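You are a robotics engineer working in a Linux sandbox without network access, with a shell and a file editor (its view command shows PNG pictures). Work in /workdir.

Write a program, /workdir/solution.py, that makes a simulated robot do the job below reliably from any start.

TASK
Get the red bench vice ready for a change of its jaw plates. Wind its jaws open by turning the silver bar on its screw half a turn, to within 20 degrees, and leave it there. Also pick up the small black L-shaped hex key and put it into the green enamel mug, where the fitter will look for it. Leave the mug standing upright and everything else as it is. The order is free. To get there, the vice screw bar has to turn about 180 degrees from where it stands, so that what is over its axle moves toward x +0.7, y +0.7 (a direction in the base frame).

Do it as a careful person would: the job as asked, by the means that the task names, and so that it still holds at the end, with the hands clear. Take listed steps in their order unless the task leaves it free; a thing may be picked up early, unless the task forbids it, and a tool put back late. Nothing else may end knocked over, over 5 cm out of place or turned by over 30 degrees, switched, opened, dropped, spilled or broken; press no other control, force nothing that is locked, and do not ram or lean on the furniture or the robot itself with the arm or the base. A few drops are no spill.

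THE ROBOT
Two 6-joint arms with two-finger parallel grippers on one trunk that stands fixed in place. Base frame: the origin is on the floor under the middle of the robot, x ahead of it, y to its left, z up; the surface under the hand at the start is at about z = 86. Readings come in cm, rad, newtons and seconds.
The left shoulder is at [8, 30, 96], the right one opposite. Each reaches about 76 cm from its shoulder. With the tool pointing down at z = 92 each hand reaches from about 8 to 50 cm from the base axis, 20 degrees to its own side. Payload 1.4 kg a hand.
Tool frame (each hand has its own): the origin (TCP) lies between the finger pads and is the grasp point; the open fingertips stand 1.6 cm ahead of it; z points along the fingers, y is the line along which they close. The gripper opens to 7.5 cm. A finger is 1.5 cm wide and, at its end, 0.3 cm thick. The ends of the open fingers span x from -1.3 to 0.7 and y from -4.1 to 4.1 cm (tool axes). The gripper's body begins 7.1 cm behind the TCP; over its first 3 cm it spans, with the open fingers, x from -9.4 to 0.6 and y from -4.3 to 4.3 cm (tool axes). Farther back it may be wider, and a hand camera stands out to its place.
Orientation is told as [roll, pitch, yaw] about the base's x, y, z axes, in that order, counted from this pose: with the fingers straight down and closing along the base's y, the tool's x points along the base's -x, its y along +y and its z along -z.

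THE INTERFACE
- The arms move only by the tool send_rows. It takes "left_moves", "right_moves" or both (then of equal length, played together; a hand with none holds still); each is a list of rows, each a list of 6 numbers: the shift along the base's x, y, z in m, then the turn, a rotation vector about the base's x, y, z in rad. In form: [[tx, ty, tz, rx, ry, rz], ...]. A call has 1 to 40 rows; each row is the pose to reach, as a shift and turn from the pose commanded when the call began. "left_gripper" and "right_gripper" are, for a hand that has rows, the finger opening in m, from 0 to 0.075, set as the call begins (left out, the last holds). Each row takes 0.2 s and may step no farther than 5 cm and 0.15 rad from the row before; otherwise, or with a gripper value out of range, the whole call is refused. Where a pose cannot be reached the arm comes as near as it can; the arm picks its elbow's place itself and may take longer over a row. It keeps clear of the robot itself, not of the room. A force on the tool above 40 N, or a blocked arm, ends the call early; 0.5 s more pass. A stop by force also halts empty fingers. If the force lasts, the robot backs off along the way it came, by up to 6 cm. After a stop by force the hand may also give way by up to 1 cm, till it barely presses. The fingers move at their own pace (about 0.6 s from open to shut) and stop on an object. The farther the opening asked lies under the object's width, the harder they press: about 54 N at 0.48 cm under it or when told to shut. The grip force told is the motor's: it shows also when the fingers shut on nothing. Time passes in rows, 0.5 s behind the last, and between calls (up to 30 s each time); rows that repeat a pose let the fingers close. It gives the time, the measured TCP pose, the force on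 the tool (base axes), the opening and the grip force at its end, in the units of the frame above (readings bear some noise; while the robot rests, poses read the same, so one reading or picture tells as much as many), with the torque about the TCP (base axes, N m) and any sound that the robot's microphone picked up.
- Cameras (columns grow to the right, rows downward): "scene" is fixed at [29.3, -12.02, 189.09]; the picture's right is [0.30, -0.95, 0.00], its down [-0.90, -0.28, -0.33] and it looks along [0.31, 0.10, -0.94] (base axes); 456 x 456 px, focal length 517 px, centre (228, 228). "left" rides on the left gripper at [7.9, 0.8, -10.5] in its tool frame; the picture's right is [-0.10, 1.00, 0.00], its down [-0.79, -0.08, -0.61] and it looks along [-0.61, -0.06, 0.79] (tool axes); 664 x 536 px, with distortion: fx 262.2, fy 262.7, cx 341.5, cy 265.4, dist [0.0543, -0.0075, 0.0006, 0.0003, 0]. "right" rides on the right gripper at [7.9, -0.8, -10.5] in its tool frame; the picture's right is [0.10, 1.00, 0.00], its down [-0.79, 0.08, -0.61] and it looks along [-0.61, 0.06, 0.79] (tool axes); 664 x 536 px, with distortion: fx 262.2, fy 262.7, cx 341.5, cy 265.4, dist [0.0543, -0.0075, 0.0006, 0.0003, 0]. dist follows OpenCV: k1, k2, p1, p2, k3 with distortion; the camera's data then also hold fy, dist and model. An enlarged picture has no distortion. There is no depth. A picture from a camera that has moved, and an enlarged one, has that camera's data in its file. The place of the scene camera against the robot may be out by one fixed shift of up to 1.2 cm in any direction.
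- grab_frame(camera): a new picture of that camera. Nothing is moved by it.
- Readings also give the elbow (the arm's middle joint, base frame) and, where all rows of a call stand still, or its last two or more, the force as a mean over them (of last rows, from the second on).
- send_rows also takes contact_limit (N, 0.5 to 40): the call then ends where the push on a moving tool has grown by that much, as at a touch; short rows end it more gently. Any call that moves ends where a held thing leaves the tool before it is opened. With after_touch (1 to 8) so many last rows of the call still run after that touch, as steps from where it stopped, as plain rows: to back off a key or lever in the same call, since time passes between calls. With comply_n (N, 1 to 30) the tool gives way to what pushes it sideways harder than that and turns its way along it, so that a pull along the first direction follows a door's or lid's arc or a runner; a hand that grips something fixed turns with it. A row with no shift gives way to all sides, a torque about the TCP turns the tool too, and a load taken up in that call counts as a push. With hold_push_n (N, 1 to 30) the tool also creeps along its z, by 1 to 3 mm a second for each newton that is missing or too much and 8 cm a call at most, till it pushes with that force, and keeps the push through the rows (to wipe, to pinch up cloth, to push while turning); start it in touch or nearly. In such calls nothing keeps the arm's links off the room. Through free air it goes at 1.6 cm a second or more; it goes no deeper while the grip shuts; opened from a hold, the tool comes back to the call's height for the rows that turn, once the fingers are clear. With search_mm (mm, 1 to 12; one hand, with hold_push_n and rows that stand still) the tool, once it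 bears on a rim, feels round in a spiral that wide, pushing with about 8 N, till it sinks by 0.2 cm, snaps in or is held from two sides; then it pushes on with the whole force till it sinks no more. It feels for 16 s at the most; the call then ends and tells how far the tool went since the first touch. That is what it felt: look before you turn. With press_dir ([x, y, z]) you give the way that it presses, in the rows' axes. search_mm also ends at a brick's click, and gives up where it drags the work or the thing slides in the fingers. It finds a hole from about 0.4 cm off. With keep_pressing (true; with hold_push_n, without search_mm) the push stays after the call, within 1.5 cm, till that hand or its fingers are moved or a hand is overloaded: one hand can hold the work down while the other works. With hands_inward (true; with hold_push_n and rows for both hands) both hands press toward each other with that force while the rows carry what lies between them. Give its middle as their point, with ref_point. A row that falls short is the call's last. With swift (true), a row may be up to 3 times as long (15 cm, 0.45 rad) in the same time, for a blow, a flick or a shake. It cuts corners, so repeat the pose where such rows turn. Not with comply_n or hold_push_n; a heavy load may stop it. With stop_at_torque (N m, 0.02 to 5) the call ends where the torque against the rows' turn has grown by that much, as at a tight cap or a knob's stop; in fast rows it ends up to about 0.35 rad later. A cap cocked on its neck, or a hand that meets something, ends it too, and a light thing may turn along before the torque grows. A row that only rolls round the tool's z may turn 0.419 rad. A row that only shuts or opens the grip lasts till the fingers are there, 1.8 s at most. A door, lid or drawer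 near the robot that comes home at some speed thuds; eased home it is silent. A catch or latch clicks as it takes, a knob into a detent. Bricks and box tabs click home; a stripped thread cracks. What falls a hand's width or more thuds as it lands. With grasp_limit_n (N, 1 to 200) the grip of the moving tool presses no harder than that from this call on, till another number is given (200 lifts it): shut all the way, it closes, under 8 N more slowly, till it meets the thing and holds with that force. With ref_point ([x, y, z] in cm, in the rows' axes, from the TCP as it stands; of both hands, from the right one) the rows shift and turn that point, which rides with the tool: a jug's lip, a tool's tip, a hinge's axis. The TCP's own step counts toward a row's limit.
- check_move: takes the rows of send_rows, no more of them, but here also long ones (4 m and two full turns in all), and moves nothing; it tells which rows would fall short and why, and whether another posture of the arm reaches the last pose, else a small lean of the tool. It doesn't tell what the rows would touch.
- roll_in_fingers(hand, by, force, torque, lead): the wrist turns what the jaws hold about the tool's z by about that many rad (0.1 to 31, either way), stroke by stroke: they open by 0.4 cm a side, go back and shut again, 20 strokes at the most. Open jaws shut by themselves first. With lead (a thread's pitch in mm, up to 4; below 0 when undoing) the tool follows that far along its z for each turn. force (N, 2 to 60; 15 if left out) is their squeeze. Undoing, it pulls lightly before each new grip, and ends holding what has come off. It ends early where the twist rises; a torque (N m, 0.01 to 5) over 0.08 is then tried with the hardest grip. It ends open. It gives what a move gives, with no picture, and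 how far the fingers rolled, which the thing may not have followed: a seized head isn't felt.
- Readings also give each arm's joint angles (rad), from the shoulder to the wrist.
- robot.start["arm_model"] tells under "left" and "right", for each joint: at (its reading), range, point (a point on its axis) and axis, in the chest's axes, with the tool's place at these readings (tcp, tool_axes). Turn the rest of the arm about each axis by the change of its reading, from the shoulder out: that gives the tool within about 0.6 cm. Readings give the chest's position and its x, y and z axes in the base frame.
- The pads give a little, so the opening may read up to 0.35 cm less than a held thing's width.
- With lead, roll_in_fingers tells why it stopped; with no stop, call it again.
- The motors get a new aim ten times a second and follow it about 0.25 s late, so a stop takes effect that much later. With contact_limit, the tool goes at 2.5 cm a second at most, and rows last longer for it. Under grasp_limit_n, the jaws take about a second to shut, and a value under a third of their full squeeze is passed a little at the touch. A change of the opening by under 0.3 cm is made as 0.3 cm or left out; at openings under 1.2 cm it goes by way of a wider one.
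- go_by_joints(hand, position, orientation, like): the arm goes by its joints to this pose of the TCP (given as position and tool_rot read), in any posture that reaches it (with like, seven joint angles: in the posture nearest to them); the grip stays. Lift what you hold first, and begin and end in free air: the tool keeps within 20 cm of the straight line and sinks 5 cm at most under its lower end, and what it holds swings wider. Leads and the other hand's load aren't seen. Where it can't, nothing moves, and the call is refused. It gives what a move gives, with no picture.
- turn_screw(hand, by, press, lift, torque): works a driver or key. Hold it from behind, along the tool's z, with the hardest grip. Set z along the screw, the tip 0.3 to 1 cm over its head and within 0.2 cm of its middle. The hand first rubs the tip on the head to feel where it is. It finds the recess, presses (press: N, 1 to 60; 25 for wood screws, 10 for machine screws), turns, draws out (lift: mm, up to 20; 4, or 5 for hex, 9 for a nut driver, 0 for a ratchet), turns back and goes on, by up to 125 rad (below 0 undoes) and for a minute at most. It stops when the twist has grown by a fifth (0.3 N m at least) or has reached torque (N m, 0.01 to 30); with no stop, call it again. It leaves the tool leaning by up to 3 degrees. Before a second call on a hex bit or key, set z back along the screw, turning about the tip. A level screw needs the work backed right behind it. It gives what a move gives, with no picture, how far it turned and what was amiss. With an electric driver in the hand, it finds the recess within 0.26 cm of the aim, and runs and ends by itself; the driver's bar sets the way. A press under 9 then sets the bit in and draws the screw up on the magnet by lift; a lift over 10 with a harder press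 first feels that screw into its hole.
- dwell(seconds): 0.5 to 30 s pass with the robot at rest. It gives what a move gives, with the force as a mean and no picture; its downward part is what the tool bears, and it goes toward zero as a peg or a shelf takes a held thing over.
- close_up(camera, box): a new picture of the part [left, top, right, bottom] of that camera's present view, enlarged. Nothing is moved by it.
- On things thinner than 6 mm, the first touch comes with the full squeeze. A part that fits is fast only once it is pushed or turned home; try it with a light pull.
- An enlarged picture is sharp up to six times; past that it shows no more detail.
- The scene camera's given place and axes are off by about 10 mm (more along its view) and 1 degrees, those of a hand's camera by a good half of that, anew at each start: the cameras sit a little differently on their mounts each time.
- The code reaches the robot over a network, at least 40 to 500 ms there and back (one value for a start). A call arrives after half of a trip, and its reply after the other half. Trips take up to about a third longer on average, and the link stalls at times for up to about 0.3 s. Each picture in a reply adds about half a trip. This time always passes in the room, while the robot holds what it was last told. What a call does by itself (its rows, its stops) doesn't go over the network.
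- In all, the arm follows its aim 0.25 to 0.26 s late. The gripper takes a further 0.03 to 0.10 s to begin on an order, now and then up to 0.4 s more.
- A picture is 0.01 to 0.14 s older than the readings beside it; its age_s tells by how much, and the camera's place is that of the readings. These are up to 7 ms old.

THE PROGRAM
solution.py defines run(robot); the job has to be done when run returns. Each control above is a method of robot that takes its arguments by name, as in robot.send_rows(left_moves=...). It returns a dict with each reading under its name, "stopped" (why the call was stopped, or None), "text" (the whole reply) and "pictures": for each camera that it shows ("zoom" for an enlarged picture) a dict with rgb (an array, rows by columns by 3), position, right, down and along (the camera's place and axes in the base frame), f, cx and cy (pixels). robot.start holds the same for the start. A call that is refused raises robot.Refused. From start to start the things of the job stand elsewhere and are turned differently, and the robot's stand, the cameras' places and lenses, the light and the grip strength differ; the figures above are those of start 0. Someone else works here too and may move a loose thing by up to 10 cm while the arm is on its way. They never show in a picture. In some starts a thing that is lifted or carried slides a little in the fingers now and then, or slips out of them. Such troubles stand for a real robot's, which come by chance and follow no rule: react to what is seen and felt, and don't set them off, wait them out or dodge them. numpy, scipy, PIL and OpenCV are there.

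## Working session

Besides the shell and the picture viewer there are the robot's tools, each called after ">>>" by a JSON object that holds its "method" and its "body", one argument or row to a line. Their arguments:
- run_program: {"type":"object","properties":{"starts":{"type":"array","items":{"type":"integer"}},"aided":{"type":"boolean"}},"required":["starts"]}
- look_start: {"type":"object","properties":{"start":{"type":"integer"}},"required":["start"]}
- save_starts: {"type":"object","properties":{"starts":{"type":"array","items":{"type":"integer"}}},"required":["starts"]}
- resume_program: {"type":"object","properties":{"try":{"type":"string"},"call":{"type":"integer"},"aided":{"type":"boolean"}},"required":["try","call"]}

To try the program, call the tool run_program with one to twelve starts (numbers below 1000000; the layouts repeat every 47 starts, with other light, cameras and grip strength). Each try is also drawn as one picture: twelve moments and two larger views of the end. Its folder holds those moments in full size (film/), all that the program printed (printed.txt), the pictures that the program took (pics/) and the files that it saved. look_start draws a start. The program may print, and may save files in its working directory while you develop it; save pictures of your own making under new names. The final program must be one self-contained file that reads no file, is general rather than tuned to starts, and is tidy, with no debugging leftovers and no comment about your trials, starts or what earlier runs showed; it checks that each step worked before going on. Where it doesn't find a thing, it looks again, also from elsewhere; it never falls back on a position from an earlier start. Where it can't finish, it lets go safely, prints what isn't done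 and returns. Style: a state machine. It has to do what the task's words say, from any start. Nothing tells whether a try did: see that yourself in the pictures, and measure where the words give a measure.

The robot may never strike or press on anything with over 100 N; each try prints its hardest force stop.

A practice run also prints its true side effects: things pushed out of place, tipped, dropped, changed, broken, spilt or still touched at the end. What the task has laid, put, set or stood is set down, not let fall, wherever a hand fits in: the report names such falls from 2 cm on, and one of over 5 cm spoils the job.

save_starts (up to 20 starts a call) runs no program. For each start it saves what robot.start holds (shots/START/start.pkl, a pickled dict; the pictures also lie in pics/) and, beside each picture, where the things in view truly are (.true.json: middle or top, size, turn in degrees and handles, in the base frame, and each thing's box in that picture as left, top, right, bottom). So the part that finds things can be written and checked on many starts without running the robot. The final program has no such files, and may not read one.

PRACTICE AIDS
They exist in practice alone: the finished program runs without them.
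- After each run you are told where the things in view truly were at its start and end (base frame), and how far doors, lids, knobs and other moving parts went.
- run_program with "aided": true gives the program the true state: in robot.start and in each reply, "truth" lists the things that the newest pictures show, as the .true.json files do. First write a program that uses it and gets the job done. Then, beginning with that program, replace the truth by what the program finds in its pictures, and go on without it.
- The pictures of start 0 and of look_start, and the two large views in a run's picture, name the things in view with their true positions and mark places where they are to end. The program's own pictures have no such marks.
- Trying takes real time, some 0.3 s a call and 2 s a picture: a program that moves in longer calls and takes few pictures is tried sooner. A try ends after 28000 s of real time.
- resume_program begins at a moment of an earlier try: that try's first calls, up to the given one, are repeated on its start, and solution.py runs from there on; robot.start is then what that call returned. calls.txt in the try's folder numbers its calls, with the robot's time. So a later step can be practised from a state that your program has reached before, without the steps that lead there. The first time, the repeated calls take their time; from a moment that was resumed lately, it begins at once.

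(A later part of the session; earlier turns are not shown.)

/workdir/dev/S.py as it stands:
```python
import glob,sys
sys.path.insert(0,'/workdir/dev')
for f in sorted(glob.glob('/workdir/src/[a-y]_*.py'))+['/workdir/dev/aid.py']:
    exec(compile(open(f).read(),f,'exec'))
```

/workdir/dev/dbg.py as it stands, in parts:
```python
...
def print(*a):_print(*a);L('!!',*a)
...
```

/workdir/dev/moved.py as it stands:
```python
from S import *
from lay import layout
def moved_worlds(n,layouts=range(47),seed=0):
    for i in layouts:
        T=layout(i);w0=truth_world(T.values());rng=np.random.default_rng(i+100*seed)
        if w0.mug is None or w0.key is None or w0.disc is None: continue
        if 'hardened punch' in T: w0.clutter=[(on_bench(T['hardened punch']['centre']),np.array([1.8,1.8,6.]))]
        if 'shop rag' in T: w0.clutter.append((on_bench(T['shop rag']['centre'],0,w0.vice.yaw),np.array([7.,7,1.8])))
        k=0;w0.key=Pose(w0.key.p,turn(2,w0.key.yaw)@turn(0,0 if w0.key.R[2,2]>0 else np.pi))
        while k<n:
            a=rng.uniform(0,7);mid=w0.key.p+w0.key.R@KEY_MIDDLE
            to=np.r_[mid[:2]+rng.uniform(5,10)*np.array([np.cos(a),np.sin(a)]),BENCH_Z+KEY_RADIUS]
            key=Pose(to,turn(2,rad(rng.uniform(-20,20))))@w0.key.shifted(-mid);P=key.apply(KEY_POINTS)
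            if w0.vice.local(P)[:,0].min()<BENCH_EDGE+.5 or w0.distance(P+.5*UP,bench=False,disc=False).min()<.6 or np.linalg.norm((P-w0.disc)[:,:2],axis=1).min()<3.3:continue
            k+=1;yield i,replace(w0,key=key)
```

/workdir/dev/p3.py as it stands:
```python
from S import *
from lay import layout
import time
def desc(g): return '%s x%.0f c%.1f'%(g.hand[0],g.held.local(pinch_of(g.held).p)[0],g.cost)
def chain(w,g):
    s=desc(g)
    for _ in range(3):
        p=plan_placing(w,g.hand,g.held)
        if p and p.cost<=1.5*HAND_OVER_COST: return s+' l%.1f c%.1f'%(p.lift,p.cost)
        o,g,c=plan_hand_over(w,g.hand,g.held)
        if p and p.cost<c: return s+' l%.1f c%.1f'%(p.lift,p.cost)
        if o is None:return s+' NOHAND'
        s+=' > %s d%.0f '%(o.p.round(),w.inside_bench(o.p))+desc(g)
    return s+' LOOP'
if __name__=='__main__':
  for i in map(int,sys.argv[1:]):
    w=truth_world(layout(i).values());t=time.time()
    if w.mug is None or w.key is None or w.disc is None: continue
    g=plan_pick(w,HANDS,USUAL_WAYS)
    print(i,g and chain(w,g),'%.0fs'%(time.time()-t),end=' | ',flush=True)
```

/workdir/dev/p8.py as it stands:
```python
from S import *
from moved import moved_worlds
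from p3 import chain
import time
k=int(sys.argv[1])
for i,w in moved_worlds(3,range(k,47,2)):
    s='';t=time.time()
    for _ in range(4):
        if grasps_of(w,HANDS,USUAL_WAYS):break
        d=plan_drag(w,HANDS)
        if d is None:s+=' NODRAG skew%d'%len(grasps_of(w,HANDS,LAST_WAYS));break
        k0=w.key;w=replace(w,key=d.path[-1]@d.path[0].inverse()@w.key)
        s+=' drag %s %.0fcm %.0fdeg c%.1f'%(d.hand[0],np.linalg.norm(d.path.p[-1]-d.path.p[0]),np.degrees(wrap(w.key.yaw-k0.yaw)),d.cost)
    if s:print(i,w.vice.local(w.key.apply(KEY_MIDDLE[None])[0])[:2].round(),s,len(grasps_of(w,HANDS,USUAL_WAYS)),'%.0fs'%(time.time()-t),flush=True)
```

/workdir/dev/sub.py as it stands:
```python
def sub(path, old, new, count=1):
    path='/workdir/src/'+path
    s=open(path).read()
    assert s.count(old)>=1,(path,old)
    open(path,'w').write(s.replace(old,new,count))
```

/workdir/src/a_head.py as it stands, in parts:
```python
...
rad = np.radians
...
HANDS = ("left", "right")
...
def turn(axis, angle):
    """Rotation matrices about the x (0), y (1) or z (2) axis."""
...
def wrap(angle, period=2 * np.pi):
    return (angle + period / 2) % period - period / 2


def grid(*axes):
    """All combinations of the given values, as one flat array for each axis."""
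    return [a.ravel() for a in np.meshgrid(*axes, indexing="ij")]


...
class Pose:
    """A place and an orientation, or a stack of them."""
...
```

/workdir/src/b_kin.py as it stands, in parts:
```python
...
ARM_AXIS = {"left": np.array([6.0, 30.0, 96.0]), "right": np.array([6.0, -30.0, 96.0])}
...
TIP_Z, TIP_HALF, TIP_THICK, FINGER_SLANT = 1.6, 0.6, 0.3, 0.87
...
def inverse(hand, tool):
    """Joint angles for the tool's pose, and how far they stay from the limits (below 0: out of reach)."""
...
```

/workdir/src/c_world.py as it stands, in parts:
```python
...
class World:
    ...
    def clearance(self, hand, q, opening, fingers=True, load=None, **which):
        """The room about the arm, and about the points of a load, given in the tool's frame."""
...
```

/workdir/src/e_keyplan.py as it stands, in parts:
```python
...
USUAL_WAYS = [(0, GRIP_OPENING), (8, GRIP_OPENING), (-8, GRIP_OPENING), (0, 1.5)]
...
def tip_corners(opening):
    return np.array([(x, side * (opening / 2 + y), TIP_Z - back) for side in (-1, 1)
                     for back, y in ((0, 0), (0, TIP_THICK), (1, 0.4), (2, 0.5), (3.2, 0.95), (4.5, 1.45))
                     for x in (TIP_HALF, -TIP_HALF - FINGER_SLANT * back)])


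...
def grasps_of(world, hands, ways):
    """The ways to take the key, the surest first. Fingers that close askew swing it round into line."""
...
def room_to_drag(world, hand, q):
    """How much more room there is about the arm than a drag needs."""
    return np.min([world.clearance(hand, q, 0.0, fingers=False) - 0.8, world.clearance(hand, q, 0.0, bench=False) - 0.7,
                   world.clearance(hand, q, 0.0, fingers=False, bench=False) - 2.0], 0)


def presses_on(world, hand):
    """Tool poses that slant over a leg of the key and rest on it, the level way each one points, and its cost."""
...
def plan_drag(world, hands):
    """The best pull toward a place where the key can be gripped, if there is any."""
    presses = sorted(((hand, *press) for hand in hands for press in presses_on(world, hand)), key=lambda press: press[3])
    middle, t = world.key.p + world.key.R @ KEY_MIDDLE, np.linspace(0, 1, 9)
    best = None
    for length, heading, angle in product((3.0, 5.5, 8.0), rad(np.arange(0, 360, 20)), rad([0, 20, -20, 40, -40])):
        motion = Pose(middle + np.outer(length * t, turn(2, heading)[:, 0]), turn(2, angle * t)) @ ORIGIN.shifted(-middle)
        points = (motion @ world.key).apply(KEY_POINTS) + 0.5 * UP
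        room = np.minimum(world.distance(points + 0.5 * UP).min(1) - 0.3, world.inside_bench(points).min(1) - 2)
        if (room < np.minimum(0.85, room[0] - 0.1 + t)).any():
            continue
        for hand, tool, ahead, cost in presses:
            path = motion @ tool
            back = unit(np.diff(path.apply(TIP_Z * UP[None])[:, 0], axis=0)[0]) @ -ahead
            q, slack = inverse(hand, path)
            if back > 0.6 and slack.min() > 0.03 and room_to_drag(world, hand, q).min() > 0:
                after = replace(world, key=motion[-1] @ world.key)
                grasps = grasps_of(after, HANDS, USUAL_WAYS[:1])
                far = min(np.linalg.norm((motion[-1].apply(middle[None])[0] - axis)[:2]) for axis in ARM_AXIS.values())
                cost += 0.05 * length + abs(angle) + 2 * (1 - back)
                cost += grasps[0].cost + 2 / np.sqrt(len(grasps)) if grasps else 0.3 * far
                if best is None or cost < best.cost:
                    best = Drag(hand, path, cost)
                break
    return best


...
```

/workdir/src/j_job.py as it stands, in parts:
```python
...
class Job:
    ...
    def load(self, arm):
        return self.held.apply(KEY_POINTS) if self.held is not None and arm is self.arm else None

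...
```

```bash
cd /workdir/dev; cat > z13.py <<'EOF'
from S import *
w=load('/workdir/runs/025_start105/world034.pkl');print(w.key.p,w.key.R[:,:2].T,w.disc,w.mug,w.handle,[(c[0].p,c[1]) for c in w.clutter])
for hand in HANDS:
    P=list(presses_on(w,hand));print(hand,len(P),[(t.p.round(),a.round(1)) for t,a,c in P])
    corners = tip_corners(0.0);corners = corners[corners[:, 2] == TIP_Z]
    for spot, leg in (((-7.3, 0, 0), 0), ((-4.3, 0, 0), 0), ((-1.5, 0, 0), 0), ((0, 2.0, 0), 1)):
        point = w.key.p + w.key.R @ spot
        toward = point - ARM_AXIS[hand]
        heading, pitch, roll = grid(np.arctan2(toward[1], toward[0]) + rad(np.arange(-45, 46, 15)),rad(np.arange(105, 136, 5)), rad([0, 60, -60, 90, -90]))
        R, ahead = turn(2, heading) @ turn(1, pitch) @ turn(2, roll), turn(2, heading)[..., 0]
        tips = corners @ np.swapaxes(R, 1, 2);weight = np.exp(-10 * tips[..., 2:])
        tool = Pose(point + 0.4 * ahead - (tips * weight).sum(1) / weight.sum(1), R)
        q, slack = inverse(hand, tool);ok=slack>.03
        c=np.array([w.clearance(hand, q, 0.0, fingers=False) - 0.8, w.clearance(hand, q, 0.0, bench=False) - 0.7,w.clearance(hand, q, 0.0, fingers=False, bench=False) - 2.0])
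        print('  ',spot,'dist %.0f'%np.linalg.norm(toward[:2]),ok.sum(),*['[h%.0f p%.0f r%.0f %s]'%(np.degrees(heading[i]),np.degrees(pitch[i]),np.degrees(roll[i]),c[:,i].round(1)) for i in sorted(np.flatnonzero(ok),key=lambda i:-c[:,i].min())[:3]])
EOF
python3 z13.py
```

```text
[71.44  6.57 86.27] [[-0.2   0.98  0.  ]
 [-0.98 -0.2   0.  ]] [63.67  3.77 87.4 ] [65.86 25.18 86.  ] -0.48933201849520735 [(array([122.29,   8.29,  86.  ]), array([1.8 , 2.17, 6.  ])), (array([100.82,  42.36,  86.  ]), array([1.8, 1.8, 6. ])), (array([81.16, 43.76, 86.  ]), array([12.02,  1.98,  6.  ])), (array([42.35, 30.17, 86.  ]), array([1.83, 1.8 , 6.  ]))]
left 1 [(array([71.,  5., 87.]), array([ 0.9, -0.4,  0. ]))]
   (-7.3, 0, 0) dist 74 71 [h-40 p120 r60 [ 0.1  0.2 -1.1]] [h-40 p125 r90 [ 0.1  0.2 -1.1]] [h-10 p125 r-90 [ 0.1  0.2 -1.1]]
   (-4.3, 0, 0) dist 72 96 [h-68 p115 r60 [0.5 1.4 0.1]] [h-38 p125 r60 [ 0.9  1.  -0.3]] [h-38 p130 r90 [ 0.9  0.9 -0.3]]
   (-1.5, 0, 0) dist 70 126 [h-36 p135 r90 [1.5 0.5 0.3]] [h-6 p135 r-90 [1.5 1.6 0.3]] [h-21 p130 r-90 [1.3 1.4 0.1]]
   (0, 2.0, 0) dist 68 172 [h-21 p135 r60 [1.7 1.  0.5]] [h9 p135 r-90 [1.6 0.5 0.4]] [h-21 p130 r60 [1.5 0.7 0.3]]
right 0 []
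   (-7.3, 0, 0) dist 73 83 [h24 p120 r60 [-1.9 -1.8 -3.1]] [h39 p115 r0 [-2.  -1.9 -3.2]] [h24 p125 r90 [-2.1 -2.  -3.3]]
   (-4.3, 0, 0) dist 74 66 [h11 p120 r60 [-3.7 -3.6 -4.9]] [h41 p120 r-60 [-3.7 -3.6 -4.9]] [h41 p110 r60 [-3.8 -3.7 -5. ]]
   (-1.5, 0, 0) dist 75 54 [h-2 p115 r60 [-3.3 -3.2 -4.5]] [h-2 p120 r90 [-3.5 -3.4 -4.7]] [h28 p115 r-60 [-3.7 -3.6 -4.9]]
   (0, 2.0, 0) dist 73 83 [h30 p120 r-60 [-1.6 -1.5 -2.8]] [h30 p125 r-90 [-1.7 -1.6 -2.9]] [h-0 p120 r60 [-2.1 -2.  -3.3]]
```

```bash
cd /workdir/dev; grep -n "FRICTION_MOMENT" ../src/*.py | head -3; python3 - <<'EOF'
from sub import sub
sub('e_keyplan.py','''    return np.min([world.clearance(hand, q, 0.0, fingers=False) - 0.8, world.clearance(hand, q, 0.0, bench=False) - 0.7,
                   world.clearance(hand, q, 0.0, fingers=False, bench=False) - 2.0], 0)''','''    return np.min([world.clearance(hand, q, 0.0, fingers=False) - 0.8, world.clearance(hand, q, 0.0, bench=False) - 0.7,
                   world.clearance(hand, q, 0.0, fingers=False, bench=False, disc=False) - 1.6], 0)''')
sub('e_keyplan.py','''            if back > 0.6 and slack.min() > 0.03 and room_to_drag(world, hand, q).min() > 0:
''','''            spare = room_to_drag(world, hand, q).min() if back > 0.5 and slack.min() > 0.03 else 0.0
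            if spare > 0:
''')
sub('e_keyplan.py','cost += 0.05 * length + abs(angle) + 2 * (1 - back)','cost += 0.05 * length + abs(angle) + 2 * (1 - back) + max(1 - spare, 0)')
EOF
cat > z14.py <<'EOF'
from S import *
import time
w=load('/workdir/runs/025_start105/world034.pkl')
for _ in range(4):
    if grasps_of(w,HANDS,USUAL_WAYS):print('grasp');break
    t=time.time();d=plan_drag(w,HANDS)
    if d is None:print('none');break
    k0=w.key;w=replace(w,key=d.path[-1]@d.path[0].inverse()@w.key)
    print(d.hand,d.path.p[0],d.path.p[-1]-d.path.p[0],np.degrees(wrap(w.key.yaw-k0.yaw)),d.cost,time.time()-t)
EOF
python3 z14.py; (timeout 500 python3 p8.py 0 > /tmp/a0 &  timeout 500 python3 p8.py 1 > /tmp/a1; wait); cat /tmp/a0 /tmp/a1 | sort -n | cut -c1-150
```

```text
../src/b_kin.py:11:FRICTION_MOMENT = 3.4       # N m about the shoulder; more than this means that the hand bears on something
../src/b_kin.py:125:        self.bearing = np.linalg.norm(moment) > FRICTION_MOMENT
left [71.49  2.28 87.51] [-2.47 -0.51  0.  ] -40.00000000000001 8.981490867208983 0.41034364700317383
grasp
1 [ 18. -19.]  drag l 6cm 0deg c7.0 4 0s
1 [ 19. -21.]  drag l 3cm 0deg c6.2 3 1s
1 [ 20. -19.]  drag l 3cm 0deg c5.9 3 1s
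5 [ 18. -26.]  NODRAG skew0 0 0s
5 [ 19. -12.]  NODRAG skew2 0 0s
5 [ 25. -18.]  NODRAG skew0 0 0s
9 [ 19. -28.]  NODRAG skew0 0 0s
9 [ 23. -32.]  NODRAG skew0 0 0s
9 [ 24. -29.]  NODRAG skew0 0 0s
11 [ 25. -17.]  drag l 8cm 0deg c7.3 8 0s
13 [ 26. -17.]  drag r 2cm -20deg c23.9 NODRAG skew0 0 1s
16 [ 24. -27.]  drag r 6cm 20deg c4.4 27 1s
18 [ 22. -16.]  drag r 3cm 0deg c5.1 64 1s
19 [ 16. -28.]  NODRAG skew0 0 0s
19 [ 30. -22.]  drag l 8cm 20deg c7.5 3 1s
20 [ 25. -18.]  drag l 5cm 0deg c5.4 8 1s
26 [ 24. -16.]  NODRAG skew0 0 0s
26 [ 24. -18.]  NODRAG skew0 0 0s
29 [ 27. -20.]  drag l 8cm 0deg c6.5 6 1s
29 [ 29. -18.]  drag l 8cm 0deg c5.8 6 1s
30 [ 19. -21.]  drag l 3cm 0deg c7.0 3 1s
30 [ 20. -20.]  drag l 3cm 0deg c6.2 3 1s
31 [ 22. -11.]  NODRAG skew0 0 0s
33 [ 15. -11.]  NODRAG skew0 0 0s
33 [ 19. -12.]  drag r 3cm 20deg c6.0 25 1s
36 [ 27. -14.]  drag l 6cm 0deg c5.7 12 1s
36 [ 29. -10.]  drag l 9cm 20deg c4.1 53 1s
39 [ 15. -19.]  drag l 2cm -20deg c7.1 5 0s
39 [ 35. -19.]  drag l 9cm 40deg c5.0 14 1s
```

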